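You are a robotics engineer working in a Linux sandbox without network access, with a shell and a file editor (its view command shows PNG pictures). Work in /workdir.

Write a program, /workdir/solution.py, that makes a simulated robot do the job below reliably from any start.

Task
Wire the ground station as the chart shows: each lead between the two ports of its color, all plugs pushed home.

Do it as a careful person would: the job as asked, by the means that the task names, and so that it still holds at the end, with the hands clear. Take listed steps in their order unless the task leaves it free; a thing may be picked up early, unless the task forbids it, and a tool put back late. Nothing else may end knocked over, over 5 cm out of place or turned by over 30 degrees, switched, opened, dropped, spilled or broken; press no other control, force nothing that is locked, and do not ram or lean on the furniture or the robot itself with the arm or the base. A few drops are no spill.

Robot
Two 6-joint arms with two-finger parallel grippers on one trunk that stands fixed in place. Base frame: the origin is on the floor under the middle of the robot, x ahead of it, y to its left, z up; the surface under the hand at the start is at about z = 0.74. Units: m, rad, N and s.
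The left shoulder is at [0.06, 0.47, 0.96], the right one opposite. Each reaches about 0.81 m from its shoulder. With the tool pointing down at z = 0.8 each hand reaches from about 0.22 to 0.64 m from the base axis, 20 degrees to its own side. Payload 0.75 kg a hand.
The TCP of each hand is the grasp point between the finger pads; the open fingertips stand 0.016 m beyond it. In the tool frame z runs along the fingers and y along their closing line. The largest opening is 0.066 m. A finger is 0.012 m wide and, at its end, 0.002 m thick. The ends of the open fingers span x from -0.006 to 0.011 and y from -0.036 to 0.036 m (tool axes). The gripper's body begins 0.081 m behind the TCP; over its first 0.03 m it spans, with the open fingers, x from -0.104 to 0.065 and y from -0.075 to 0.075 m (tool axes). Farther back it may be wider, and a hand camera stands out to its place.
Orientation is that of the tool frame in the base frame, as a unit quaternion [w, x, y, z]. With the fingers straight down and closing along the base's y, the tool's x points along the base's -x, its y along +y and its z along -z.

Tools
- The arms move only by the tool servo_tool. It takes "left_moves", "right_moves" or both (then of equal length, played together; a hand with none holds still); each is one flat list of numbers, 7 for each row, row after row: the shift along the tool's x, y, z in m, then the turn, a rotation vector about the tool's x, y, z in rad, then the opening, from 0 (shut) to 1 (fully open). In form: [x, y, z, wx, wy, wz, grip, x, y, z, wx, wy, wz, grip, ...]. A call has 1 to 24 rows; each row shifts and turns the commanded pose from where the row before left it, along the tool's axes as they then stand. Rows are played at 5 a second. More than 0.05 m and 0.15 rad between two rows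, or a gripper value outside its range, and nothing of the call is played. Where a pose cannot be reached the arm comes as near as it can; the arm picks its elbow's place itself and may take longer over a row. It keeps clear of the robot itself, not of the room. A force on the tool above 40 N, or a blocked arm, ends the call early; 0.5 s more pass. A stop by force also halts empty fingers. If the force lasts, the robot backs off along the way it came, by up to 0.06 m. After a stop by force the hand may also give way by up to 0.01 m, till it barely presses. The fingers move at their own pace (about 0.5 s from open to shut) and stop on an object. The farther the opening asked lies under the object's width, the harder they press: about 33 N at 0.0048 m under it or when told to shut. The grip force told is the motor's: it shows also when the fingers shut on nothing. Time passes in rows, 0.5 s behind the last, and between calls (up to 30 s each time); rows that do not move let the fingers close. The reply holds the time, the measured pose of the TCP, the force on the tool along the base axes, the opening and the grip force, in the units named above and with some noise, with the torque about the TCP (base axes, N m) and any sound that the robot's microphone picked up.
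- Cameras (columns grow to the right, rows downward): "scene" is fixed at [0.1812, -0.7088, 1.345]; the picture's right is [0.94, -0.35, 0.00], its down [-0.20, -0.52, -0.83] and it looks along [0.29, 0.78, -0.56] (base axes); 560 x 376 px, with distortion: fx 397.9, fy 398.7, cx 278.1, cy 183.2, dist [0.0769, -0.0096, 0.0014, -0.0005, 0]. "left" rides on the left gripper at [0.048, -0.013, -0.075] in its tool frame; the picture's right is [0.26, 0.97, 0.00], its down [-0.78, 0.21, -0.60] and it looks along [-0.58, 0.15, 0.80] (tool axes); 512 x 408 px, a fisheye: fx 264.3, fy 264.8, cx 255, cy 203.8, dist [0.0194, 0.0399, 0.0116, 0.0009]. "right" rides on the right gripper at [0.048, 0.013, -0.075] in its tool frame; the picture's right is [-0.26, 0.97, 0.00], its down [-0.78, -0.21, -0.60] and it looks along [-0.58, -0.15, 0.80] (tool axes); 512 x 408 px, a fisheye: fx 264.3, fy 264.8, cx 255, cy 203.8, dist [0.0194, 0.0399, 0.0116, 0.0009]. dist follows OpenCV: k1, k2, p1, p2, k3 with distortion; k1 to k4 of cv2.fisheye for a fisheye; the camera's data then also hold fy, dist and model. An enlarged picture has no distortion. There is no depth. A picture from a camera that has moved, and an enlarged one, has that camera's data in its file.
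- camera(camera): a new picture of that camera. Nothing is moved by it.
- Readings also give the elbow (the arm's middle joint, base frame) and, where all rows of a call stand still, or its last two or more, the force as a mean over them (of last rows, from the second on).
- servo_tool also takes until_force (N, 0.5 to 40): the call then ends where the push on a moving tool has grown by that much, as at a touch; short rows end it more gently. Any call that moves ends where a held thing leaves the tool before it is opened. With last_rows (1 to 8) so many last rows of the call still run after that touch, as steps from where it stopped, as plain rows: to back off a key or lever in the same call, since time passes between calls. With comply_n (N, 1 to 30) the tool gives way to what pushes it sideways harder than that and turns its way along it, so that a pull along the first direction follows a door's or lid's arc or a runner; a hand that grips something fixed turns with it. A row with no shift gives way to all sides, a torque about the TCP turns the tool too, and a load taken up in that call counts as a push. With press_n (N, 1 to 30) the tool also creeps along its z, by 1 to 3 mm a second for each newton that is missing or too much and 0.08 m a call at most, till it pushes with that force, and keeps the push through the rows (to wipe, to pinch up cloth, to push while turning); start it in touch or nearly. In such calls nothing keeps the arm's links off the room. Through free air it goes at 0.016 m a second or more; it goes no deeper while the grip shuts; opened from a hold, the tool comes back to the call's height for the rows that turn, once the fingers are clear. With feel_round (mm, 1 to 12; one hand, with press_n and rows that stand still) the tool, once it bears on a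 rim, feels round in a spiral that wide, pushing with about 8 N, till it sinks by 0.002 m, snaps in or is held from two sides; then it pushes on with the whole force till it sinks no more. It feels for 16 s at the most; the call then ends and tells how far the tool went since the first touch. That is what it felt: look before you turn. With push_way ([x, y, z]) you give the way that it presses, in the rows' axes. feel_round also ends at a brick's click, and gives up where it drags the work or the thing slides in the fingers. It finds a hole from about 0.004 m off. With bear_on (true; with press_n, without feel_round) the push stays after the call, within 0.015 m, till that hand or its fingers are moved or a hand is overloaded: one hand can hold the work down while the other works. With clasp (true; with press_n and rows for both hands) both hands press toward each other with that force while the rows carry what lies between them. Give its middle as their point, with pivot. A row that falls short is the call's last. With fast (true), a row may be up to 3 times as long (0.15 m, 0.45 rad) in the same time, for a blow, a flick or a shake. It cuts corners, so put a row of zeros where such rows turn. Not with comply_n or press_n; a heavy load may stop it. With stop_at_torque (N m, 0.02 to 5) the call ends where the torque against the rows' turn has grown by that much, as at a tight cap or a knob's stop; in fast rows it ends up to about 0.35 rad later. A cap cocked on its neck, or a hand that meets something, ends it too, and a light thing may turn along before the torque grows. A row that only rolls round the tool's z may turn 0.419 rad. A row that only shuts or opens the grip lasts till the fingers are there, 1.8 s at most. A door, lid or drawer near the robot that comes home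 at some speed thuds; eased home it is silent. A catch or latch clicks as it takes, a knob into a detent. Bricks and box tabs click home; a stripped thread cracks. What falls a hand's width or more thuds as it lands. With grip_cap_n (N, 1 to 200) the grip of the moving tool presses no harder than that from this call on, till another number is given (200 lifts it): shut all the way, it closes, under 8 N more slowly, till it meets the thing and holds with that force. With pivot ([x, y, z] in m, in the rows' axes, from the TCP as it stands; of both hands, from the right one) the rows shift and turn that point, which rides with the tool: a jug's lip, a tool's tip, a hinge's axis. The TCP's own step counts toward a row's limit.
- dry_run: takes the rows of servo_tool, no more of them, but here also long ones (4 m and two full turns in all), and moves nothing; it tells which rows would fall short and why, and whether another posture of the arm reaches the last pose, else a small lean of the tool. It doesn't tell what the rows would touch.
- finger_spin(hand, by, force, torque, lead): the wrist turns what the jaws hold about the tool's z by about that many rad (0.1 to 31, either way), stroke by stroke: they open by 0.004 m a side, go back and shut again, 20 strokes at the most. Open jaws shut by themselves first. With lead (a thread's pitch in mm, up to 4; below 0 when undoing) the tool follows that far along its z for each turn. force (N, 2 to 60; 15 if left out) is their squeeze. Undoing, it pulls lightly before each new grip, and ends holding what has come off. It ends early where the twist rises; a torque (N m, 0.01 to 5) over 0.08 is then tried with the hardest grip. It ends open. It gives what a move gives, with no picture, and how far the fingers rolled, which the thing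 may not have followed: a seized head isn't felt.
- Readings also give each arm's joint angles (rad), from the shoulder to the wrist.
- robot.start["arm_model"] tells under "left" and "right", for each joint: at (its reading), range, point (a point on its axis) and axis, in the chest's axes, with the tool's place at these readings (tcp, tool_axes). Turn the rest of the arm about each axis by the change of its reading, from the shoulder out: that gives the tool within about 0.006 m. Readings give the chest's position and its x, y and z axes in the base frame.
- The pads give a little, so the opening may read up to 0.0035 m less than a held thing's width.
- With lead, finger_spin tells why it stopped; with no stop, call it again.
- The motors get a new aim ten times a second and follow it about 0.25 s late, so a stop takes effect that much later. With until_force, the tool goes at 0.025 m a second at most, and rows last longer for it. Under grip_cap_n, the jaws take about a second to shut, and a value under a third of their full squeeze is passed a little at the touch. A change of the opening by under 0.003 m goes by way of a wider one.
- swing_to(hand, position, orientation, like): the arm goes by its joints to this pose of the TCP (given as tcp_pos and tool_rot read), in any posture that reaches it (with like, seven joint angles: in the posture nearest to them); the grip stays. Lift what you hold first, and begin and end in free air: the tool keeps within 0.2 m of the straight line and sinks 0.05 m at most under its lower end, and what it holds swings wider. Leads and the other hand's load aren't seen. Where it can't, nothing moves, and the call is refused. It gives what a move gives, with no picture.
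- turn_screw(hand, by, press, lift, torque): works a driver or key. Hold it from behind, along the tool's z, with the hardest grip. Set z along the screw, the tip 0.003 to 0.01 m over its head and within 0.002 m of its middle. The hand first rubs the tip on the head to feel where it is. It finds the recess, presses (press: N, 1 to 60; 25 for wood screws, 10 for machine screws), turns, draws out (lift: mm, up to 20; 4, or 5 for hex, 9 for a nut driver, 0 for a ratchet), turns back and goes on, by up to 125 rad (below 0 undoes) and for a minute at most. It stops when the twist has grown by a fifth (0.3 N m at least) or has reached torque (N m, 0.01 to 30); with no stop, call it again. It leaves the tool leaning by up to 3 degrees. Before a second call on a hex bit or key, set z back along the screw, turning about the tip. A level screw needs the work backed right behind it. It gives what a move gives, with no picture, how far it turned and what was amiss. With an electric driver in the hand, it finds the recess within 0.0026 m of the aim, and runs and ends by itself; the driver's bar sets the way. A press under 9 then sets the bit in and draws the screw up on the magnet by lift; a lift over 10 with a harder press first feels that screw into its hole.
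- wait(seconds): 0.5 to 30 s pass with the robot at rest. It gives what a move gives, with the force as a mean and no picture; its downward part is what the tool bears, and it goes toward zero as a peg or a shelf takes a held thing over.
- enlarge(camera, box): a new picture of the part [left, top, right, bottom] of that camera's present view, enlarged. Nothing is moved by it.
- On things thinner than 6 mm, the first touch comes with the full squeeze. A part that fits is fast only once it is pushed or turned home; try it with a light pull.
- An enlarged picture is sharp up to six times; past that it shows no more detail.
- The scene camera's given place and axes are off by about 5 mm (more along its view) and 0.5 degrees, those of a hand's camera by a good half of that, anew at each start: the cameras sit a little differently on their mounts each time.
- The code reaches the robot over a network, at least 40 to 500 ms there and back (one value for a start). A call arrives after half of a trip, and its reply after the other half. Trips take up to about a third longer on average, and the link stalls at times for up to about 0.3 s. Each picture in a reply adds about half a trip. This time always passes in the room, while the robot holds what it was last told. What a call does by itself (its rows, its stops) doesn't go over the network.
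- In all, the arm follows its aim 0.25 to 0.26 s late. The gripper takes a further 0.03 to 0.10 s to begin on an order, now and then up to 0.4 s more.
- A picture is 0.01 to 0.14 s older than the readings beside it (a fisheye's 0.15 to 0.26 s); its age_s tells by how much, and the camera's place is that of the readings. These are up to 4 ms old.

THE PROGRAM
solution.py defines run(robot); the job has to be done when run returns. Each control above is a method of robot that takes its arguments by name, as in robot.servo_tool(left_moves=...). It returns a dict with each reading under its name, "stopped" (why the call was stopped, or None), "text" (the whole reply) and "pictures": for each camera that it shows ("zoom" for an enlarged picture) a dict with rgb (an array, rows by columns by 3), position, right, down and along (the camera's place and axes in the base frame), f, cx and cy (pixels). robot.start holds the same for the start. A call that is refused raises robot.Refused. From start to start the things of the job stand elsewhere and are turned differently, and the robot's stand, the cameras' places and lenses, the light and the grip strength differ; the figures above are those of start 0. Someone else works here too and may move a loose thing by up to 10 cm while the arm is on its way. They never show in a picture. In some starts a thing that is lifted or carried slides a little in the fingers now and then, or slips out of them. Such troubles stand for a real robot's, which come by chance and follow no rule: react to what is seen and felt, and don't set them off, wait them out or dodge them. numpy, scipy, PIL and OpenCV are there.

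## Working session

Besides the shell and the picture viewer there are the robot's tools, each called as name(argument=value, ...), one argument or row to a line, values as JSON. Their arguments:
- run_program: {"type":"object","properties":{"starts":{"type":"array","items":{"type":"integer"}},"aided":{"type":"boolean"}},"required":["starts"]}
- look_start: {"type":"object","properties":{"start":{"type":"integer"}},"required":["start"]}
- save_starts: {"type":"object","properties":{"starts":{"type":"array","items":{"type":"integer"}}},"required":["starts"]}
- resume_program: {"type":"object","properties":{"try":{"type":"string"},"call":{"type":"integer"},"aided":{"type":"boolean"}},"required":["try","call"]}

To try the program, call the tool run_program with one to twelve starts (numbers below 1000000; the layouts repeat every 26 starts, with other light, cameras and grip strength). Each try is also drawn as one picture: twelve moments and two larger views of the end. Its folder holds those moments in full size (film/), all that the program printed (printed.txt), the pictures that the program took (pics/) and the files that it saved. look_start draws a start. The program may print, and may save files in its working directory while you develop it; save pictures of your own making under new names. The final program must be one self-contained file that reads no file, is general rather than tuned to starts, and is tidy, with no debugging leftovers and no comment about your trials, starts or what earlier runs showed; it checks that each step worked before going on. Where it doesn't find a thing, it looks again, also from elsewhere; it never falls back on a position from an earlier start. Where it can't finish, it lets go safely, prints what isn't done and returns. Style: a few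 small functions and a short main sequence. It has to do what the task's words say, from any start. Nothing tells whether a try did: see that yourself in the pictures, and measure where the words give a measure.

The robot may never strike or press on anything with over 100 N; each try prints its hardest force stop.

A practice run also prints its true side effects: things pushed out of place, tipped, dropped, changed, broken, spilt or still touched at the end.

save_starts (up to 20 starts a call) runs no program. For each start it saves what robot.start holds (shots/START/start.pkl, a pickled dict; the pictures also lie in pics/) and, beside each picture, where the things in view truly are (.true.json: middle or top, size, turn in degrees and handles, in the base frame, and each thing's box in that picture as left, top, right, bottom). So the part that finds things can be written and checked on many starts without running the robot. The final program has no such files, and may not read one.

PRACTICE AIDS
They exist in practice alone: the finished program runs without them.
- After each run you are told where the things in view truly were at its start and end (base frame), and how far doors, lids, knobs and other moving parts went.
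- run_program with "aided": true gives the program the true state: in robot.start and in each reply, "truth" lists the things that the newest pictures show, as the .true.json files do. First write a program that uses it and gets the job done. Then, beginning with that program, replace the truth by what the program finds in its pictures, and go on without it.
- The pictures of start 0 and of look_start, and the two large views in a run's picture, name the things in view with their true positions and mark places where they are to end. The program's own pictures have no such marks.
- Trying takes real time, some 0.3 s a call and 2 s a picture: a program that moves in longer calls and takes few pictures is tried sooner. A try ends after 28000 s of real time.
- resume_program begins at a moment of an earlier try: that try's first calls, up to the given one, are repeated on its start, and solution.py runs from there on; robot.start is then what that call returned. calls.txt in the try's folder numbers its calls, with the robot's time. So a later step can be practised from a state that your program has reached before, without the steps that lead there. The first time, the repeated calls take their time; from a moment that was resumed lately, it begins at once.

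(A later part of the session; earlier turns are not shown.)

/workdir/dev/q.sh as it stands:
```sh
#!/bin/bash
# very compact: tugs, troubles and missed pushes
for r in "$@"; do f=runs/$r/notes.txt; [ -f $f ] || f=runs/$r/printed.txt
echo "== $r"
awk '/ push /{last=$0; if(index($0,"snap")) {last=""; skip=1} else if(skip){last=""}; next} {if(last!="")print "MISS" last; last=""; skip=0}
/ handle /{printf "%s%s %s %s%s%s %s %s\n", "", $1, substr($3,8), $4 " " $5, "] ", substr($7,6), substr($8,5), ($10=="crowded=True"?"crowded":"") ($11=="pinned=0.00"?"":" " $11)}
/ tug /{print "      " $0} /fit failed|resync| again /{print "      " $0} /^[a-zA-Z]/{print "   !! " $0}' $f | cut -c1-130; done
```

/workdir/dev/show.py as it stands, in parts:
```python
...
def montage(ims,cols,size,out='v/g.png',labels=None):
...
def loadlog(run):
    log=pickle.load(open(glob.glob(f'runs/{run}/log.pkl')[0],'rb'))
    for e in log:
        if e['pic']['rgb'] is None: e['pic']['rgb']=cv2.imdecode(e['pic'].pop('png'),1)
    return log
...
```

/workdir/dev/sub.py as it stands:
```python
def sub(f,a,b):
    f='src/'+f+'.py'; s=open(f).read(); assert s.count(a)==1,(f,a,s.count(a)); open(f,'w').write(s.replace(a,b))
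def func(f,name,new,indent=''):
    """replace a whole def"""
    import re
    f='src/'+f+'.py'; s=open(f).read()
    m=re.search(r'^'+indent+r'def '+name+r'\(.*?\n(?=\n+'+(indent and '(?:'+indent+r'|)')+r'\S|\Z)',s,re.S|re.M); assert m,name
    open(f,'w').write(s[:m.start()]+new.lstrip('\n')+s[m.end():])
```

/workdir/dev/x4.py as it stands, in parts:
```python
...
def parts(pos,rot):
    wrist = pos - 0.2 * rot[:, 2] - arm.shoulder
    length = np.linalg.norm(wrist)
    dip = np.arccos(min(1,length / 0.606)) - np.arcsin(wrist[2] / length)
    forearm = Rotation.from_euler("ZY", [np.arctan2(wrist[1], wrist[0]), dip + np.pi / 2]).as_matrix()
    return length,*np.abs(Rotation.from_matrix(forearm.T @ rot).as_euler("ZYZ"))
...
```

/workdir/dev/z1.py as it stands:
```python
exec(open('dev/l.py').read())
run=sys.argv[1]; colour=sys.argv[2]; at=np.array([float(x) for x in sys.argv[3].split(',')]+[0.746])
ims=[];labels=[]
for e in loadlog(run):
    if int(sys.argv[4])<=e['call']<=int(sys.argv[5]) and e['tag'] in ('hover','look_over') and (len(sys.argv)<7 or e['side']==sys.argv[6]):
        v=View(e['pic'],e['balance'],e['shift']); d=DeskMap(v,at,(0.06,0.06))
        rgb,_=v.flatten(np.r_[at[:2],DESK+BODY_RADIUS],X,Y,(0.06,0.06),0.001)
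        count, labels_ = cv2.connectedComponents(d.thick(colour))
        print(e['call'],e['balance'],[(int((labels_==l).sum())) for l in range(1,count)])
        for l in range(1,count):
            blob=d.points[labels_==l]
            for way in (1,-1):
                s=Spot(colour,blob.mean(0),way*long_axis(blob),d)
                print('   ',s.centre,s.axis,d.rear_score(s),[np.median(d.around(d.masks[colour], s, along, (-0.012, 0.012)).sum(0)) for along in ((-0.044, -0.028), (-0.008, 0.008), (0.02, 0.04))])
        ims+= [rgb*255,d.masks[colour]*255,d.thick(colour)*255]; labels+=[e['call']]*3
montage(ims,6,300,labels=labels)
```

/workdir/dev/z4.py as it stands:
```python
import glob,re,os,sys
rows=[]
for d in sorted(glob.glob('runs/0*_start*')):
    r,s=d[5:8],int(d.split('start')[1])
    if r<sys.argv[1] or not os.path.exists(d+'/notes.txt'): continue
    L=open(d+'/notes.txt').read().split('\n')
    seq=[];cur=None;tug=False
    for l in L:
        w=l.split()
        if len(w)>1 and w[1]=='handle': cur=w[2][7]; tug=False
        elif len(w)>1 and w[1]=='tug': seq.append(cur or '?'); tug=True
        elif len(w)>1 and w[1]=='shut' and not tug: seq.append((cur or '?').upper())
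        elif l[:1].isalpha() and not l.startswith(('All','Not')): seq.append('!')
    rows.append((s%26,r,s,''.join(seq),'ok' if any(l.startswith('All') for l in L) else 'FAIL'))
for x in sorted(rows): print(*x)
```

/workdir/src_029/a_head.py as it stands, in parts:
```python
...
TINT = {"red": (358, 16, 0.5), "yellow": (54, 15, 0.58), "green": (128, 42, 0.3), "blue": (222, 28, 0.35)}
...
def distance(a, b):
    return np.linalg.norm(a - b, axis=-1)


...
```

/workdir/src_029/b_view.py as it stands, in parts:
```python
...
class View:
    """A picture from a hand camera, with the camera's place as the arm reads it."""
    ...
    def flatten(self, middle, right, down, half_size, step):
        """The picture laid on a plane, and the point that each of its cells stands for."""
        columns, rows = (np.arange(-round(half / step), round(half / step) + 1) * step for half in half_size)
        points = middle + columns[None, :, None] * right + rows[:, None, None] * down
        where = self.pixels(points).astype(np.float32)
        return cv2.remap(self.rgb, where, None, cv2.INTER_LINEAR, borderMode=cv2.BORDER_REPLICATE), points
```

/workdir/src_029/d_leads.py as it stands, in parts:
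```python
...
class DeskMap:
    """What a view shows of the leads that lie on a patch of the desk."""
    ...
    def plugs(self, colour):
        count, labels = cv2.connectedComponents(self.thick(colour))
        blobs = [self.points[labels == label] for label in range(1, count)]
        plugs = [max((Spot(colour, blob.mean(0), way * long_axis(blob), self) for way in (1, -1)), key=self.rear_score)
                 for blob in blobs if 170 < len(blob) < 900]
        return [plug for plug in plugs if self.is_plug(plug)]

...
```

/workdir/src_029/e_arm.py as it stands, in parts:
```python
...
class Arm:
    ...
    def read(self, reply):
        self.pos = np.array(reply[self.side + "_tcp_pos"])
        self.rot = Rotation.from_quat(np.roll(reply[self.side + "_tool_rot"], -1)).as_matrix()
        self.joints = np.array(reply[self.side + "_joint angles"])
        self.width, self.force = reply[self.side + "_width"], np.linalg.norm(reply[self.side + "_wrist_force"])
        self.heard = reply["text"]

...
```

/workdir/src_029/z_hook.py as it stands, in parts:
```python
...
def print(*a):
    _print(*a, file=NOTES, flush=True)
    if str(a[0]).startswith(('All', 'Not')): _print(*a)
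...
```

```bash
cd /workdir && cat dev/l.py; cat dev/u6.py; dev/q.sh 029_start178 | head -70; python3 dev/z6.py 029_start178
```

```text
import sys,pickle,time; sys.path.insert(0,'dev')
import glob
exec(''.join(open(f).read() for f in sorted(glob.glob('src/[a-y]_*.py'))))
from show import montage,loadlog
np.set_printoptions(precision=3,suppress=True,linewidth=200)
def NOTE(*a,**k): pass
exec(open('dev/t1.py').read().split("if __name__")[0])
import glob,os,re
from multiprocessing import Pool
def replay(run):
    """yields call, note line, desks, ports, arms for each handle event"""
    s=int(run.split('start')[1]); arms,ports,T,off=setup(s%26); log=loadlog(run)
    f=f'runs/{run}/notes.txt' if os.path.exists(f'runs/{run}/notes.txt') else f'runs/{run}/printed.txt'
    lines=open(f).read().split('\n')
    for l in lines:
        m=re.search(r' box box=(\w+) arm=(\w+) score=\S+ seen=\[(.*?)\]',l)
        if m:
            c=np.array([float(x) for x in m[3].split()])
            for p,d in zip([p for p in ports if p.box==m[1]],(0.03,-0.03)): p.place=np.array([c[0],c[1]+d,0.78])
    for p in ports:
        p.views={}
        for arm in arms:
            rot = plugging_attitude(arm, p.box, p.place)
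            if arm.reaches(p.place - BODY_LENGTH / 2 * X - rot @ HELD, rot): p.views[arm]=(p.place,np.eye(3),rot)
    for l in lines:
        w=l.split()
        if len(w)>2 and w[1]=='seated':
            [p for p in ports if 'port='+p.box+p.label==w[2]][0].filled='None' not in l
        if len(w)>2 and w[1]=='handle':
            call=int(w[0]); D={a:[] for a in arms}
            for e in log:
                if e['tag']=='look_over' and call-26<=e['call']<=call:
                    D[arms[e['side']=='right']].append(DeskMap(View(e['pic'],e['balance'],e['shift']),np.array([ports[0].place[0]-0.17,e['pos'][1]]),(0.21,0.24)))
            yield call,l,D,ports,arms
def work(run):
    out=[]
    for call,l,D,ports,arms in replay(run):
        for pl in loose_plugs(D,ports):
            port=port_for(pl,ports); n=pinned_length(pl,port,ports)
            if n:
                d=plan_tug(D,pl,port,ports) if 'port='+port.box+port.label in l else 0
                out.append(f"{run} {call} {pl.colour} {pl.centre} {port.box}{port.label} {n:.3f} {d and (d[0].side,d[1].centre,angles_of(d[2]),d[3])}")
    return out
if __name__=='__main__':
    with Pool(2) as p:
        for o in p.imap(work,[os.path.basename(r) for r in sorted(glob.glob('runs/02[12]_*'))]):
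            for l in o: print(l)
== 029_start178
101 blue at=[0.393 -0.130] MONITORDC right 
125 blue at=[0.392 -0.130] MONITORDC right 
149 blue at=[0.392 -0.130] MONITORDC right 
227 blue at=[0.309 0.244] POWERB left 
251 yellow at=[0.429 0.245] RECEIVERAV left 
275 yellow at=[0.429 0.245] RECEIVERAV left 
   !! the yellow lead did not lie to hand where it had been seen
323 blue at=[0.312 0.246] POWERB left 
347 blue at=[0.312 0.246] POWERB left 
371 blue at=[0.312 0.246] POWERB left 
450 green at=[0.368 -0.141] MONITORAV right 
474 yellow at=[0.429 0.245] RECEIVERAV left 
498 yellow at=[0.429 0.245] RECEIVERAV left 
   !! the yellow lead did not lie to hand where it had been seen
554 green at=[0.368 -0.141] MONITORAV right 
578 yellow at=[0.429 0.245] RECEIVERAV left 
602 yellow at=[0.429 0.245] RECEIVERAV left 
       602 tug arm=left at=[0.425 0.199 0.746] angles=[87.4 0.0 30.0] end=[0.390 0.120 0.746] room=26.00
674 red at=[0.442 -0.237] POWERA None 
698 red at=[0.442 -0.237] POWERA None 
       698 tug arm=right at=[0.456 -0.072 0.746] angles=[60.3 0.0 30.0] end=[0.300 0.080 0.747] room=26.00
767 yellow at=[0.399 0.209] RECEIVERAV left 
   !! the yellow lead did not lie to hand where it had been seen
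823 yellow at=[0.399 0.208] RECEIVERAV left 
847 yellow at=[0.399 0.208] RECEIVERAV left 
871 yellow at=[0.399 0.208] RECEIVERAV left 
   !! the yellow lead did not lie to hand where it had been seen
927 yellow at=[0.399 0.209] RECEIVERAV left 
951 yellow at=[0.399 0.209] RECEIVERAV left 
975 yellow at=[0.399 0.209] RECEIVERAV left 
       975 tug arm=left at=[0.377 0.169 0.746] angles=[62.4 0.0 30.0] end=[0.360 0.120 0.746] room=26.00
1045 yellow at=[0.399 0.177] RECEIVERAV left 
1069 red at=[0.489 0.205] RECEIVERDC left 
1150 red at=[0.394 -0.115] POWERA left crowded
      1150 tug arm=right at=[0.404 -0.051 0.746] angles=[70.7 0.0 30.0] end=[0.420 0.040 0.746] room=26.00
1222 red at=[0.393 -0.049] POWERA left 
1307 yellow at=[0.382 0.192] RECEIVERAV left crowded
      1307 tug arm=right at=[0.343 -0.015 0.746] angles=[94.3 0.0 30.0] end=[0.330 -0.120 0.747] room=26.00
1384 yellow at=[0.365 0.090] RECEIVERAV left 
1475 yellow at=[0.443 -0.150] RECORDERIN right crowded
      1475 tug arm=right at=[0.416 -0.082 0.746] angles=[106.4 0.0 30.0] end=[0.390 -0.000 0.746] room=26.00
1559 yellow at=[0.419 -0.067] RECORDERIN left 
   !! the yellow lead did not lie to hand where it had been seen
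1630 yellow at=[0.419 -0.067] RECORDERIN left 
   !! the yellow lead did not lie to hand where it had been seen
1701 yellow at=[0.419 -0.068] RECORDERIN left 
      1701 tug arm=right at=[0.399 -0.015 0.746] angles=[108.1 0.0 30.0] end=[0.390 0.040 0.747] room=26.00
1785 yellow at=[0.414 -0.025] RECORDERIN left 
   !! the yellow lead did not lie to hand where it had been seen
1856 yellow at=[0.414 -0.025] RECORDERIN left 
1880 yellow at=[0.416 -0.021] RECORDERIN left 
   !! the yellow lead did not lie to hand where it had been seen
1951 yellow at=[0.414 -0.025] RECORDERIN left 
      1951 tug arm=right at=[0.395 0.019 0.746] angles=[-16.1 0.0 30.0] end=[0.330 0.040 0.747] room=26.00
2032 yellow at=[0.382 0.012] RECORDERIN left 
2056 yellow at=[0.381 0.012] RECORDERIN left 
   !! the yellow lead did not lie to hand where it had been seen
2127 green at=[0.406 -0.152] MONITORAV right 
2151 green at=[0.405 -0.151] MONITORAV right 
2229 green at=[0.354 0.211] RECORDEROUT left 
   !! the green lead did not lie to hand where it had been seen
2305 green at=[0.354 0.213] RECORDEROUT left 
2393 yellow at=[0.383 0.011] RECORDERIN left 
   !! the yellow lead did not lie to hand where it had been seen
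   !! Not pushed home: RECORDER IN
029_start178 275 PICK yellow [0.429 0.245] left unseen unseen unseen unseen
029_start178 498 PICK yellow [0.429 0.245] left unseen unseen unseen unseen
029_start178 767 PICK yellow [0.399 0.209] left unseen unseen unseen unseen
029_start178 871 PICK yellow [0.399 0.208] left unseen unseen unseen unseen
029_start178 1559 PICK yellow [ 0.419 -0.067] left unseen unseen unseen unseen
029_start178 1630 PICK yellow [ 0.419 -0.067] left unseen unseen unseen unseen
029_start178 1785 PICK yellow [ 0.414 -0.025] left unseen unseen unseen unseen
029_start178 1880 PICK yellow [ 0.416 -0.021] left unseen unseen unseen unseen
029_start178 2056 PICK yellow [0.381 0.012] left unseen unseen unseen unseen
029_start178 2229 PICK green [0.354 0.211] left unseen unseen unseen unseen
029_start178 2393 PICK yellow [0.383 0.011] left unseen unseen unseen unseen
```

```bash
cd /workdir && python3 dev/z1.py 029_start178 yellow 0.429,0.245 245 290 left
```

```text
254 [0.98  1.    1.045] []
257 [0.98  1.    1.045] []
260 [0.98  1.    1.045] []
278 [0.98  1.    1.045] []
281 [0.98  1.    1.045] [98]
    [0.431 0.248 0.746] [0.959 0.285 0.   ] 0.0011999458 [np.float32(0.0), np.float32(7.6884766), np.float32(0.0)]
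    [0.431 0.248 0.746] [-0.959 -0.285 -0.   ] 0.0046769977 [np.float32(0.0), np.float32(7.651367), np.float32(0.0)]
284 [0.98  1.    1.045] [93]
    [0.436 0.248 0.746] [-0.224 -0.975 -0.   ] 0.009917244 [np.float32(0.0), np.float32(8.7109375), np.float32(4.229492)]
    [0.436 0.248 0.746] [0.224 0.975 0.   ] 0.42461568 [np.float32(4.5874023), np.float32(8.7109375), np.float32(0.0)]
287 [0.98  1.    1.045] [103]
    [0.433 0.245 0.746] [-0.983 -0.182 -0.   ] -0.026856393 [np.float32(0.0), np.float32(6.6621094), np.float32(0.0)]
    [0.433 0.245 0.746] [0.983 0.182 0.   ] -0.04457006 [np.float32(0.0), np.float32(7.298828), np.float32(0.0)]
```

View /workdir/v/g.png

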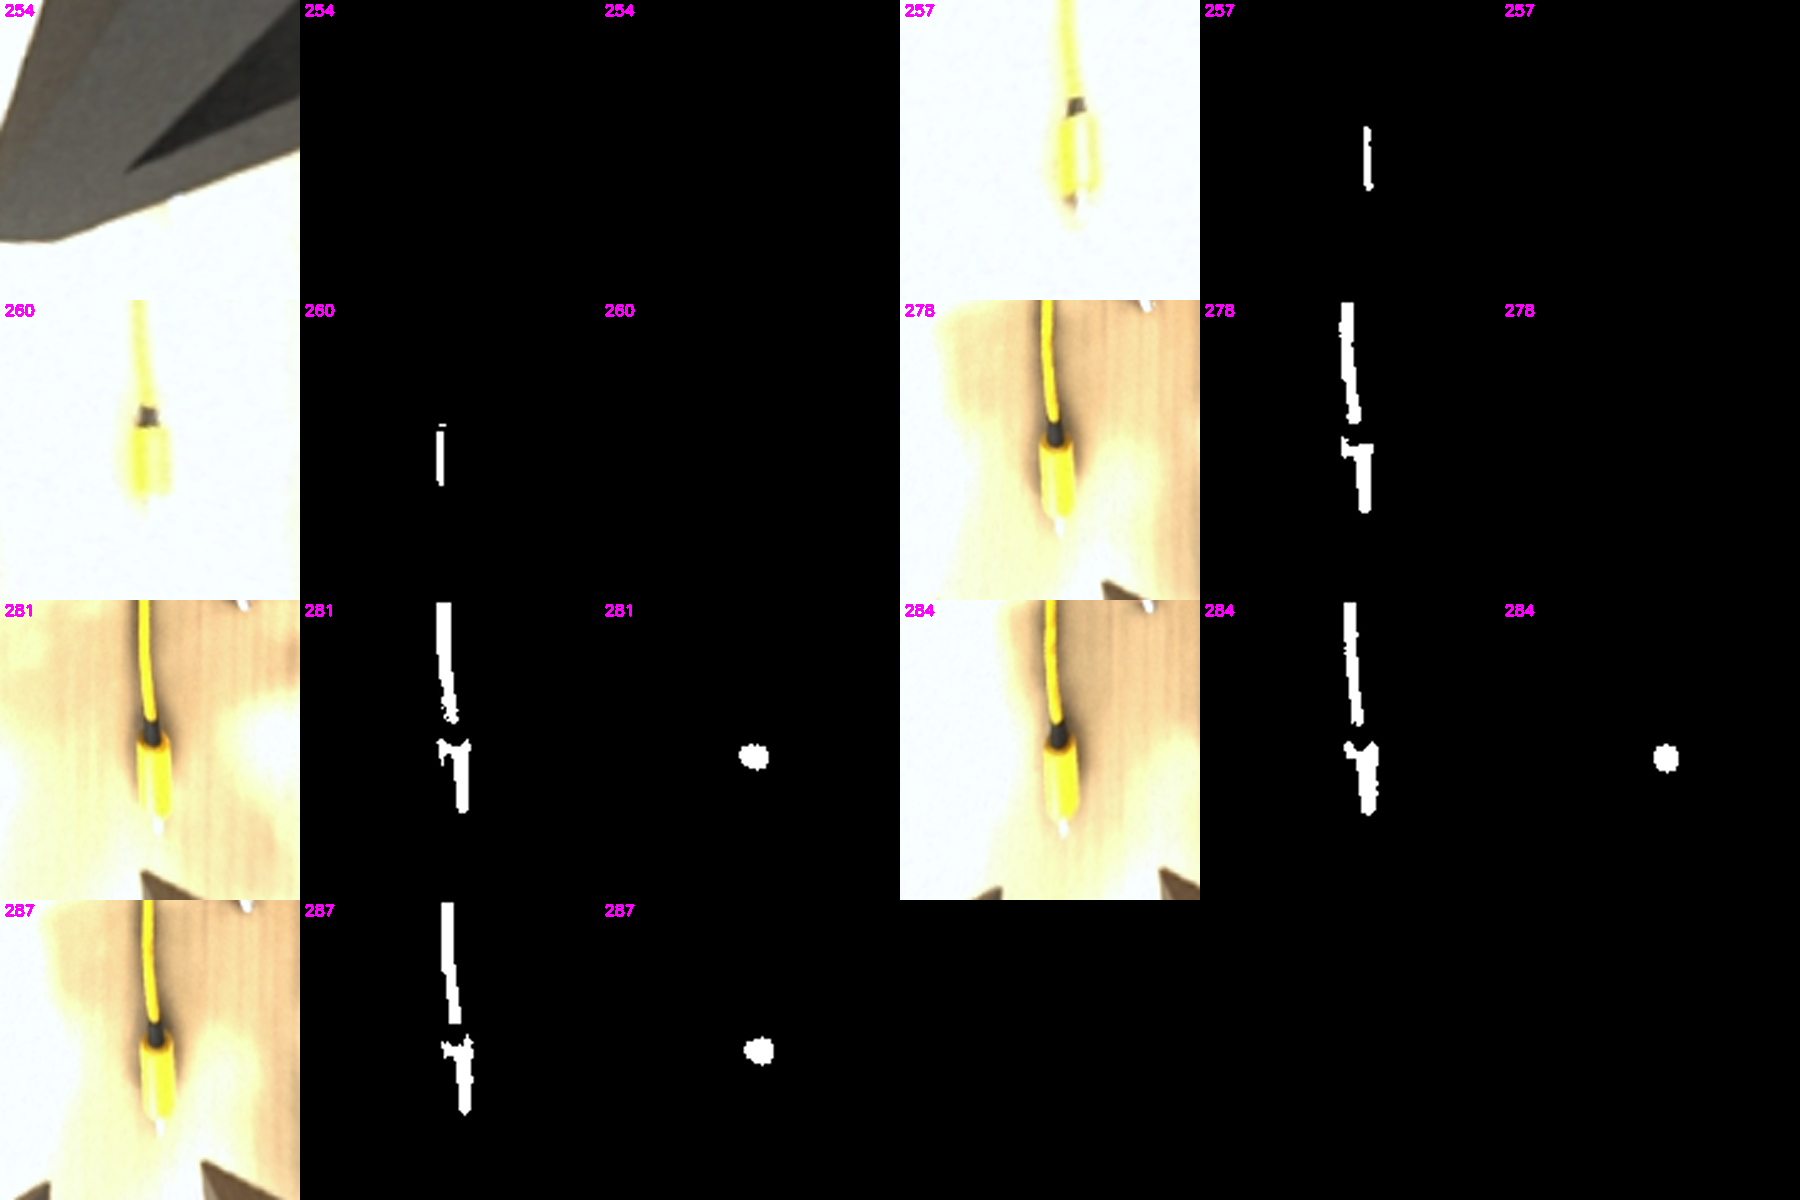

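```bash
cd /workdir && python3 - <<'E'
exec(open('dev/sub.py').read())
func('d_leads','colour_mask','''
def colour_mask(rgb, colour):
    """Where a picture has a lead's colour, which looks paler in overexposed parts."""
    hue, saturation, value = cv2.split(cv2.cvtColor(np.minimum(rgb, 1), cv2.COLOR_RGB2HSV))
    middle, spread, least = TINT[colour]
    vivid = saturation > least * np.where(rgb[..., 1] > 0.96, 0.62, 1)
    return np.uint8((np.abs((hue - middle + 180) % 360 - 180) < spread) & vivid & (value > 0.12))
''')
E
cat > dev/a1.py <<'E'
exec(open('dev/l.py').read())
from multiprocessing import Pool
new_mask=colour_mask
def old_mask(rgb, colour):
    hue, saturation, value = cv2.split(cv2.cvtColor(rgb, cv2.COLOR_RGB2HSV))
    middle, spread, least = TINT[colour]
    return np.uint8((np.abs((hue - middle + 180) % 360 - 180) < spread) & (saturation > least) & (value > 0.12))
def work(run):
    global colour_mask
    res=np.zeros((2,2,3),int)
    for e in [e for e in loadlog(run) if e['tag'] in ('look_over','hover')][:70]:
        v=View(e['pic'],e['balance'],e['shift'])
        for k,m in enumerate((old_mask,new_mask)):
            colour_mask=m
            d=DeskMap(v,np.array([0.36,e['pos'][1]]),(0.21,0.24))
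            j=int(e['tag']=='hover')
            res[k,j,2]+=d.masks['yellow'].sum()//1000
            for c in TINT:
                T=[np.array(t['centre']) for t in e['truth'] or [] if t['name']==c+' plug']
                for p in d.plugs(c):
                    if p.centre[0]>0.5: continue
                    res[k,j,int(all(distance(p.centre[:2],t[:2])>0.04 for t in T))]+=1
    return run,res
if __name__=='__main__':
    with Pool(3) as p:
        for run,r in p.imap(work,sys.argv[1:]): print(run,'over old/new',r[0,0],r[1,0],'hover',r[0,1],r[1,1])
E
nproc; time python3 dev/a1.py $(cd runs; ls -d 029_* 028_* 027_*)
```

```text
2
027_start104 over old/new [146   0  72] [146   0  72] hover [37  0 17] [37  0 17]
027_start105 over old/new [82  0 78] [82  0 78] hover [14  0  2] [14  0  2]
027_start106 over old/new [125   0  74] [125   0  74] hover [17  0  4] [17  0  4]
027_start107 over old/new [96  0 86] [96  0 86] hover [20  0  4] [20  0  4]
027_start108 over old/new [104   1  74] [104   1  74] hover [15  1  6] [15  1  6]
027_start109 over old/new [109   0  75] [109   0  75] hover [19  0  4] [19  0  4]
027_start110 over old/new [144   1  81] [144   1  81] hover [14  0 11] [14  0 11]
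027_start111 over old/new [107   0  62] [107   0  62] hover [33  0 24] [33  0 24]
027_start112 over old/new [73  0 65] [73  0 65] hover [16  0  5] [16  0  5]
027_start113 over old/new [103   0  68] [103   0  68] hover [22  0  2] [22  0  2]
027_start117 over old/new [91  0 43] [94  0 46] hover [20  0  6] [22  0  6]
027_start118 over old/new [114   0  52] [119   0  52] hover [23  0  2] [23  0  2]
028_start118 over old/new [110   0  53] [115   0  53] hover [21  0  3] [21  0  3]
028_start119 over old/new [89  0 71] [89  0 71] hover [16  0  4] [16  0  4]
028_start120 over old/new [86  0 60] [87  0 60] hover [14  0  2] [14  0  2]
028_start121 over old/new [135   0  76] [135   0  78] hover [18  0  2] [18  0  2]
028_start124 over old/new [117   0  72] [117   0  72] hover [22  0  3] [22  0  3]
028_start125 over old/new [111   0  76] [111   0  76] hover [18  0  9] [18  0  9]
028_start130 over old/new [127   0  57] [127   0  57] hover [42  0 18] [42  0 18]
028_start136 over old/new [133   0  77] [133   0  77] hover [19  0  9] [19  0  9]
028_start137 over old/new [139   0  87] [139   0  87] hover [20  0  6] [20  0  6]
028_start142 over old/new [144   0  67] [144   0  67] hover [15  0  3] [15  0  3]
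028_start144 over old/new [158   0  69] [158   0  70] hover [26  0  6] [26  0  6]
028_start152 over old/new [95  0 69] [95  0 69] hover [14  0  5] [14  0  5]
029_start137 over old/new [134   1  72] [134   1  72] hover [12  0  3] [12  0  3]
029_start144 over old/new [117   0  72] [117   0  73] hover [14  0  2] [14  0  2]
029_start156 over old/new [131   0  61] [131   0  61] hover [42  0 15] [42  0 15]
029_start162 over old/new [148   2  41] [149   6  42] hover [23  0  2] [23  0  2]
029_start163 over old/new [144   0  54] [144   0  54] hover [9 0 4] [9 0 4]
029_start168 over old/new [120   0  74] [120   0  74] hover [17  0  1] [17  0  1]
029_start170 over old/new [109   0  72] [109   0  72] hover [20  0  4] [20  0  4]
029_start174 over old/new [93  0 70] [93  0 70] hover [13  1  4] [13  1  4]
029_start178 over old/new [91  0 45] [127   0  62] hover [3 0 1] [7 0 2]
029_start179 over old/new [106   3  71] [106   3  71] hover [17  0  6] [17  0  6]
029_start181 over old/new [113   1  74] [113   1  74] hover [16  0  2] [16  0  2]
029_start189 over old/new [125   0  65] [125   0  65] hover [17  0  7] [17  0  7]
real	4m26.516s
user	8m26.888s
sys	0m6.980s
```

```bash
cd /workdir && python3 dev/z6.py 029_start178; python3 dev/z1.py 029_start178 yellow 0.429,0.245 245 290 left
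```

```text
029_start178 275 PICK yellow [0.429 0.245] left d=12,len=0.482,clear=True,ok=True d=12,len=0.482,clear=True,ok=True d=12,len=0.487,clear=True,ok=True d=11,len=0.487,clear=True,ok=True
029_start178 498 PICK yellow [0.429 0.245] left d=9,len=0.488,clear=True,ok=True d=11,len=0.487,clear=True,ok=True d=11,len=0.489,clear=True,ok=True d=12,len=0.482,clear=True,ok=True
029_start178 767 PICK yellow [0.399 0.209] left d=6,len=0.444,clear=True,ok=True d=8,len=0.441,clear=True,ok=True d=7,len=0.441,clear=True,ok=True d=9,len=0.450,clear=True,ok=True
029_start178 871 PICK yellow [0.399 0.208] left d=9,len=0.446,clear=True,ok=True d=11,len=0.446,clear=True,ok=True d=8,len=0.444,clear=True,ok=True d=9,len=0.445,clear=True,ok=True
029_start178 1559 PICK yellow [ 0.419 -0.067] left unseen unseen unseen d=10,len=0.548,clear=True,ok=True
029_start178 1630 PICK yellow [ 0.419 -0.067] left unseen unseen d=9,len=0.547,clear=True,ok=True unseen
029_start178 1785 PICK yellow [ 0.414 -0.025] left unseen unseen d=3,len=0.507,clear=True,ok=True d=5,len=0.508,clear=True,ok=True
029_start178 1880 PICK yellow [ 0.416 -0.021] left unseen unseen unseen unseen
029_start178 2056 PICK yellow [0.381 0.012] left unseen unseen unseen unseen
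029_start178 2229 PICK green [0.354 0.211] left d=6,len=0.476,clear=True,ok=True d=3,len=0.477,clear=True,ok=True d=7,len=0.477,clear=True,ok=True d=5,len=0.479,clear=True,ok=True
029_start178 2393 PICK yellow [0.383 0.011] left d=6,len=0.468,clear=True,ok=True unseen unseen d=8,len=0.467,clear=True,ok=True
254 [0.98  1.    1.045] []
257 [0.98  1.    1.045] [330]
    [0.439 0.249 0.746] [-0.078 -0.997  0.   ] 0.027434513 [np.float32(0.0), np.float32(8.03125), np.float32(4.0)]
    [0.439 0.249 0.746] [ 0.078  0.997 -0.   ] 0.44579333 [np.float32(4.0), np.float32(8.03125), np.float32(0.0)]
260 [0.98  1.    1.045] [316]
    [0.428 0.248 0.746] [ 0.022 -1.    -0.   ] -2.0176172e-05 [np.float32(0.0), np.float32(10.015625), np.float32(3.0)]
    [0.428 0.248 0.746] [-0.022  1.     0.   ] 0.46108234 [np.float32(3.0), np.float32(10.180664), np.float32(0.0)]
278 [0.98  1.    1.045] [322]
    [0.432 0.257 0.746] [-0.12  -0.993  0.   ] 0.004794657 [np.float32(0.0), np.float32(12.0625), np.float32(4.408203)]
    [0.432 0.257 0.746] [ 0.12   0.993 -0.   ] 0.71977663 [np.float32(4.7299805), np.float32(12.078125), np.float32(0.0)]
281 [0.98  1.    1.045] [331]
    [0.431 0.256 0.746] [-0.106 -0.994  0.   ] 0.005688593 [np.float32(0.0), np.float32(12.0625), np.float32(4.682617)]
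    [0.431 0.256 0.746] [ 0.106  0.994 -0.   ] 0.7075634 [np.float32(5.1254883), np.float32(12.078125), np.float32(0.0)]
284 [0.98  1.    1.045] [329]
    [0.434 0.256 0.746] [-0.078 -0.997  0.   ] 0.0072573274 [np.float32(0.0), np.float32(12.137695), np.float32(4.11084)]
    [0.434 0.256 0.746] [ 0.078  0.997 -0.   ] 0.7537576 [np.float32(4.335449), np.float32(12.522461), np.float32(0.0)]
287 [0.98  1.    1.045] [358]
    [0.433 0.255 0.746] [-0.069 -0.998  0.   ] 0.005750507 [np.float32(0.0), np.float32(11.030762), np.float32(4.854492)]
    [0.433 0.255 0.746] [ 0.069  0.998 -0.   ] 0.71292627 [np.float32(4.854492), np.float32(11.176758), np.float32(0.0)]
```

View /workdir/v/g.png

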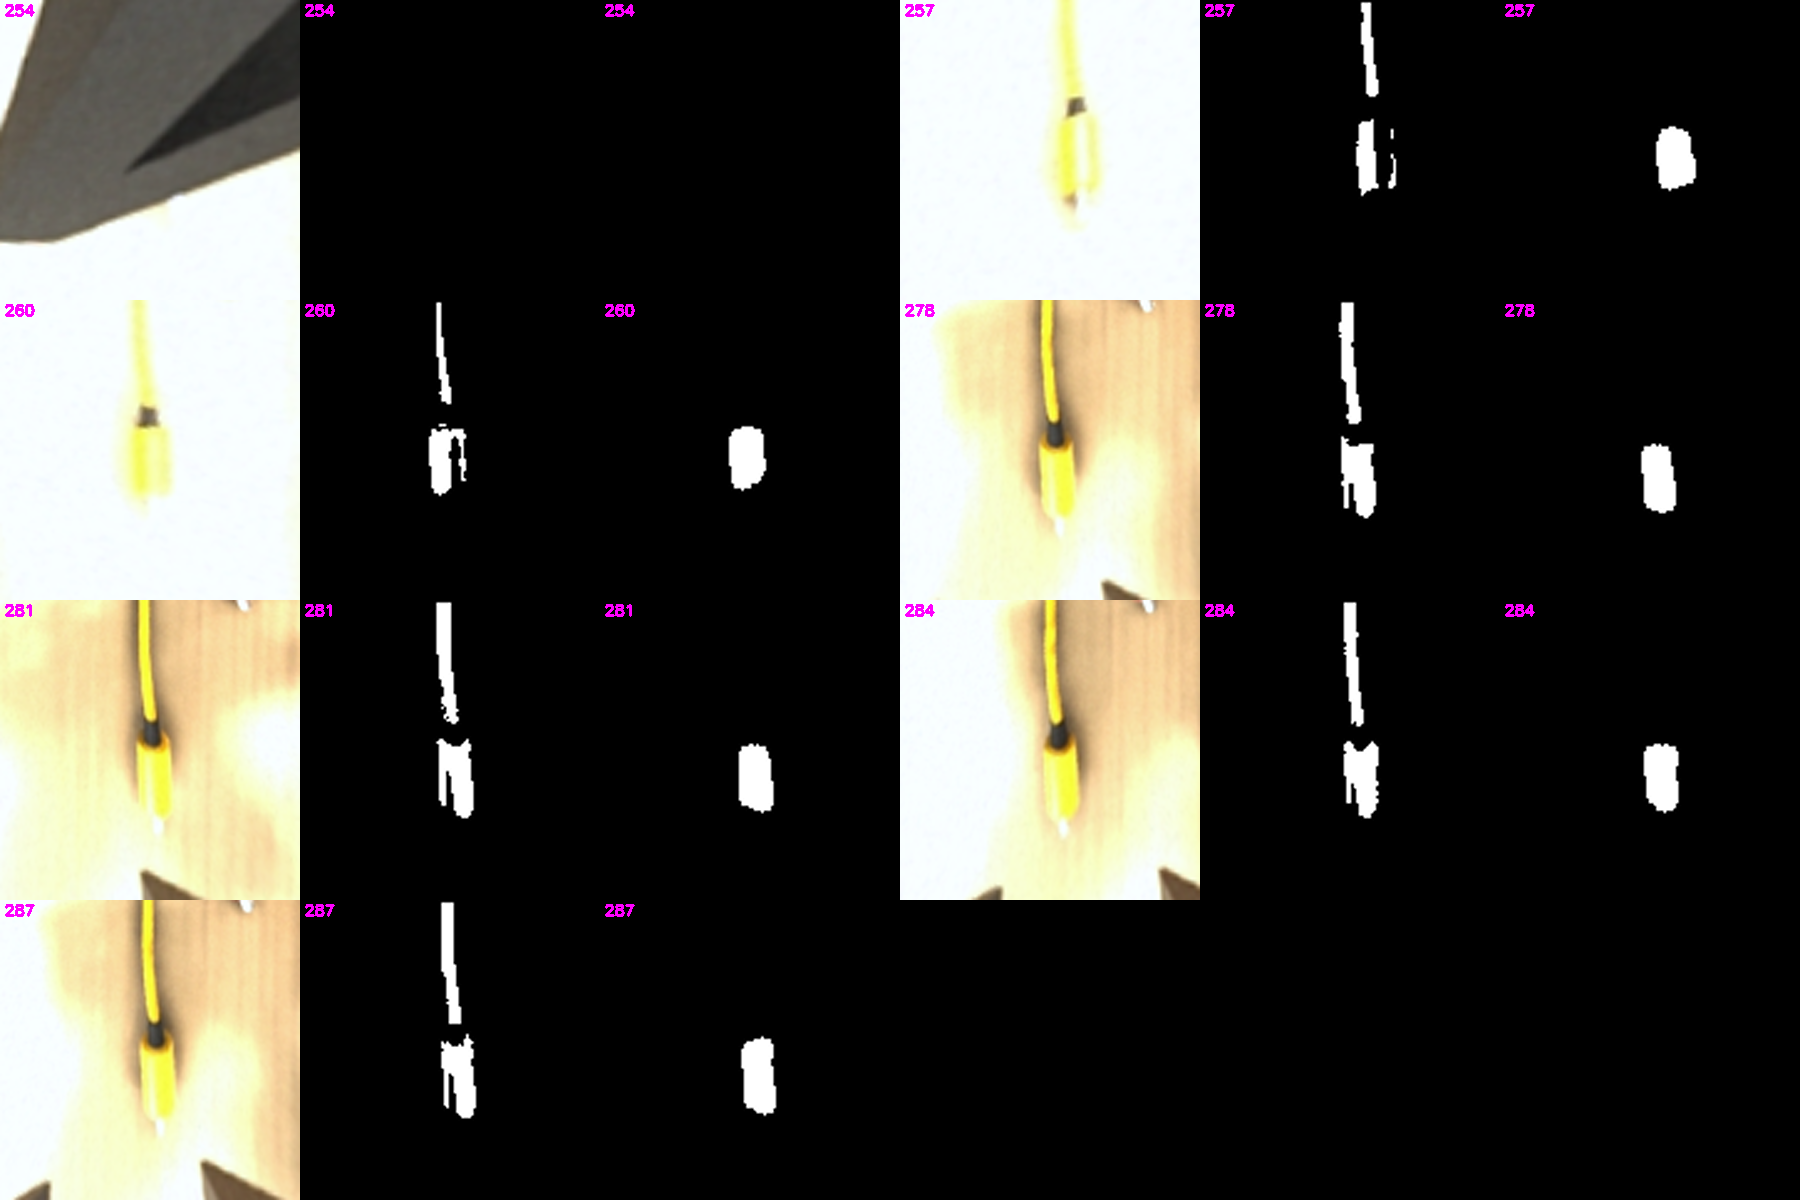

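```bash
cd /workdir && python3 dev/z1.py 029_start178 yellow 0.416,-0.021 1881 1895 left; cp v/g.png v/g1.png; cat > dev/a2.py <<'E'
exec(open('dev/l.py').read())
run=sys.argv[1]; ims=[];labels=[]
for e in [e for e in loadlog(run) if e['tag'] in ('look_over','hover')][:70]:
    v=View(e['pic'],e['balance'],e['shift']); d=DeskMap(v,np.array([0.36,e['pos'][1]]),(0.21,0.24))
    for c in TINT:
        T=[np.array(t['centre']) for t in e['truth'] or [] if t['name']==c+' plug']
        for p in d.plugs(c):
            if p.centre[0]<0.5 and all(distance(p.centre[:2],t[:2])>0.04 for t in T):
                print(e['call'],c,p.centre,T); rgb,_=v.flatten(p.centre,X,Y,(0.06,0.06),0.001); ims.append(rgb*255); labels.append(f"{e['call']} {c}")
montage(ims,6,240,labels=labels)
E
python3 dev/a2.py 029_start162
```

```text
1883 [0.98  1.    1.045] []
1886 [0.98  1.    1.045] [89]
    [ 0.413 -0.022  0.746] [-0.82   0.573 -0.   ] -0.015866846 [np.float32(0.0), np.float32(7.793457), np.float32(0.0)]
    [ 0.413 -0.022  0.746] [ 0.82  -0.573  0.   ] -0.054960176 [np.float32(0.0), np.float32(7.793457), np.float32(0.0)]
1889 [0.98  1.    1.045] [264]
    [ 0.413 -0.027  0.746] [ 0.394 -0.919 -0.   ] 0.40773088 [np.float32(2.2666016), np.float32(5.640625), np.float32(0.0)]
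    [ 0.413 -0.027  0.746] [-0.394  0.919  0.   ] 0.0016368032 [np.float32(0.0), np.float32(5.5336914), np.float32(2.7451172)]
1892 [0.98  1.    1.045] [247]
    [ 0.413 -0.027  0.746] [ 0.509 -0.861 -0.   ] 0.31792182 [np.float32(2.7539062), np.float32(6.5273438), np.float32(0.0)]
    [ 0.413 -0.027  0.746] [-0.509  0.861  0.   ] 0.0019844323 [np.float32(0.0), np.float32(6.508789), np.float32(3.0078125)]
151 yellow [0.381 0.185 0.746] [array([0.372, 0.227, 0.746]), array([ 0.389, -0.249,  0.746])]
201 yellow [0.382 0.188 0.746] [array([0.372, 0.227, 0.746]), array([ 0.389, -0.249,  0.746])]
261 yellow [0.377 0.182 0.746] [array([0.367, 0.222, 0.746]), array([ 0.392, -0.259,  0.746])]
345 yellow [0.372 0.185 0.746] [array([0.363, 0.226, 0.746]), array([ 0.387, -0.259,  0.746])]
393 yellow [0.372 0.186 0.746] [array([0.363, 0.226, 0.746]), array([ 0.387, -0.259,  0.746])]
619 blue [0.314 0.193 0.746] [array([0.301, 0.233, 0.746]), array([ 0.516, -0.161,  0.78 ])]
```

View /workdir/v/g1.png

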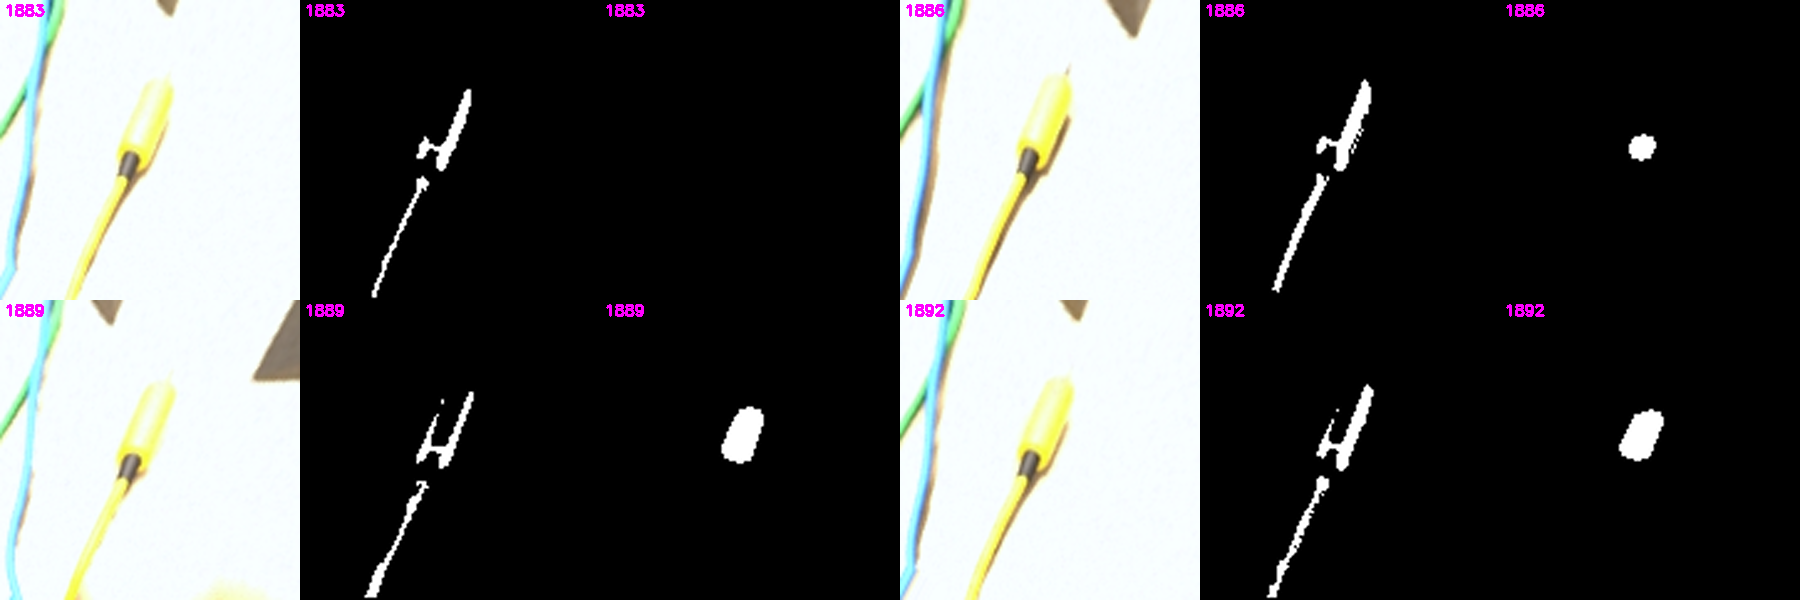

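View /workdir/v/g.png

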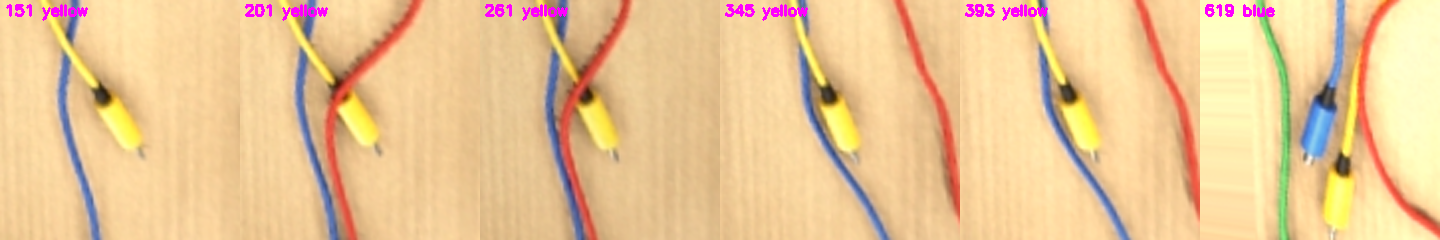

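```bash
cd /workdir && cp src/d_leads.py /tmp/d_A1.py && python3 - <<'E'
exec(open('dev/sub.py').read())
func('d_leads','colour_mask','''
def colour_mask(rgb, colour):
    """Where a picture has a lead's colour. In overexposed parts it looks paler, as does all around it."""
    hue, saturation, value = cv2.split(cv2.cvtColor(np.minimum(rgb, 1), cv2.COLOR_RGB2HSV))
    middle, spread, least = TINT[colour]
    pale = np.minimum(0.62 * least, cv2.blur(saturation, (41, 41)) + 0.14)
    vivid = saturation > np.where(rgb[..., 1] > 0.96, pale, least)
    return np.uint8((np.abs((hue - middle + 180) % 360 - 180) < spread) & vivid & (value > 0.12))
''')
E
python3 dev/z6.py 029_start178 | cut -c1-200; python3 dev/a1.py 029_start178 027_start117 027_start118 028_start121 029_start162 028_start144
```

```text
029_start178 275 PICK yellow [0.429 0.245] left d=12,len=0.482,clear=True,ok=True d=12,len=0.482,clear=True,ok=True d=12,len=0.487,clear=True,ok=True d=11,len=0.487,clear=True,ok=True
029_start178 498 PICK yellow [0.429 0.245] left d=9,len=0.488,clear=True,ok=True d=11,len=0.487,clear=True,ok=True d=11,len=0.489,clear=True,ok=True d=12,len=0.482,clear=True,ok=True
029_start178 767 PICK yellow [0.399 0.209] left d=6,len=0.444,clear=True,ok=True d=8,len=0.441,clear=True,ok=True d=7,len=0.442,clear=True,ok=True d=9,len=0.450,clear=True,ok=True
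029_start178 871 PICK yellow [0.399 0.208] left d=9,len=0.446,clear=True,ok=True d=11,len=0.446,clear=True,ok=True d=8,len=0.444,clear=True,ok=True d=9,len=0.445,clear=True,ok=True
029_start178 1559 PICK yellow [ 0.419 -0.067] left d=11,len=0.550,clear=True,ok=True unseen d=10,len=0.549,clear=True,ok=True d=12,len=0.551,clear=True,ok=True
029_start178 1630 PICK yellow [ 0.419 -0.067] left d=10,len=0.548,clear=True,ok=True unseen d=9,len=0.548,clear=True,ok=True d=11,len=0.550,clear=True,ok=True
029_start178 1785 PICK yellow [ 0.414 -0.025] left d=6,len=0.510,clear=True,ok=True unseen d=5,len=0.509,clear=True,ok=True d=6,len=0.510,clear=True,ok=True
029_start178 1880 PICK yellow [ 0.416 -0.021] left d=9,len=0.509,clear=True,ok=True unseen d=10,len=0.510,clear=True,ok=True d=11,len=0.511,clear=True,ok=True
029_start178 2056 PICK yellow [0.381 0.012] left d=4,len=0.468,clear=True,ok=True unseen d=6,len=0.467,clear=True,ok=True d=4,len=0.468,clear=True,ok=True
029_start178 2229 PICK green [0.354 0.211] left d=6,len=0.476,clear=True,ok=True d=3,len=0.477,clear=True,ok=True d=7,len=0.477,clear=True,ok=True d=5,len=0.479,clear=True,ok=True
029_start178 2393 PICK yellow [0.383 0.011] left d=6,len=0.468,clear=True,ok=True unseen unseen d=8,len=0.469,clear=True,ok=True
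029_start178 over old/new [91  0 45] [130   0  78] hover [3 0 1] [7 0 2]
027_start117 over old/new [91  0 43] [94  0 46] hover [20  0  6] [22  0  6]
027_start118 over old/new [114   0  52] [119   0  52] hover [23  0  2] [23  0  2]
028_start121 over old/new [135   0  76] [135   0  78] hover [18  0  2] [18  0  2]
029_start162 over old/new [148   2  41] [149   6  42] hover [23  0  2] [23  0  2]
028_start144 over old/new [158   0  69] [158   0  70] hover [26  0  6] [26  0  6]
```

```bash
cd /workdir && python3 dev/z4.py 020 | awk '$1==7'; python3 dev/w1.py 029_start189 0 900 3 640
```

```text
7 025 7 YrrrR!yYB!rRrRbbb!BGG ok
7 027 111 YYrr!r!r!!!BBrRrRGG ok
7 028 137 YYrrrR!R!rBBRrrRGGrrR!bbBBrrR! FAIL
7 029 137 rRrRbbyyyY!byybY!YBbGGB ok
7 029 163 rRrRbbb!b!y!b!b!Bb!b!Yy!y!by!y!yYbb!!!B FAIL
7 029 189 rRrRbbGGy!Yy!bybYbbbbb!b!b!b!b!b!!!!b!!! FAIL
```

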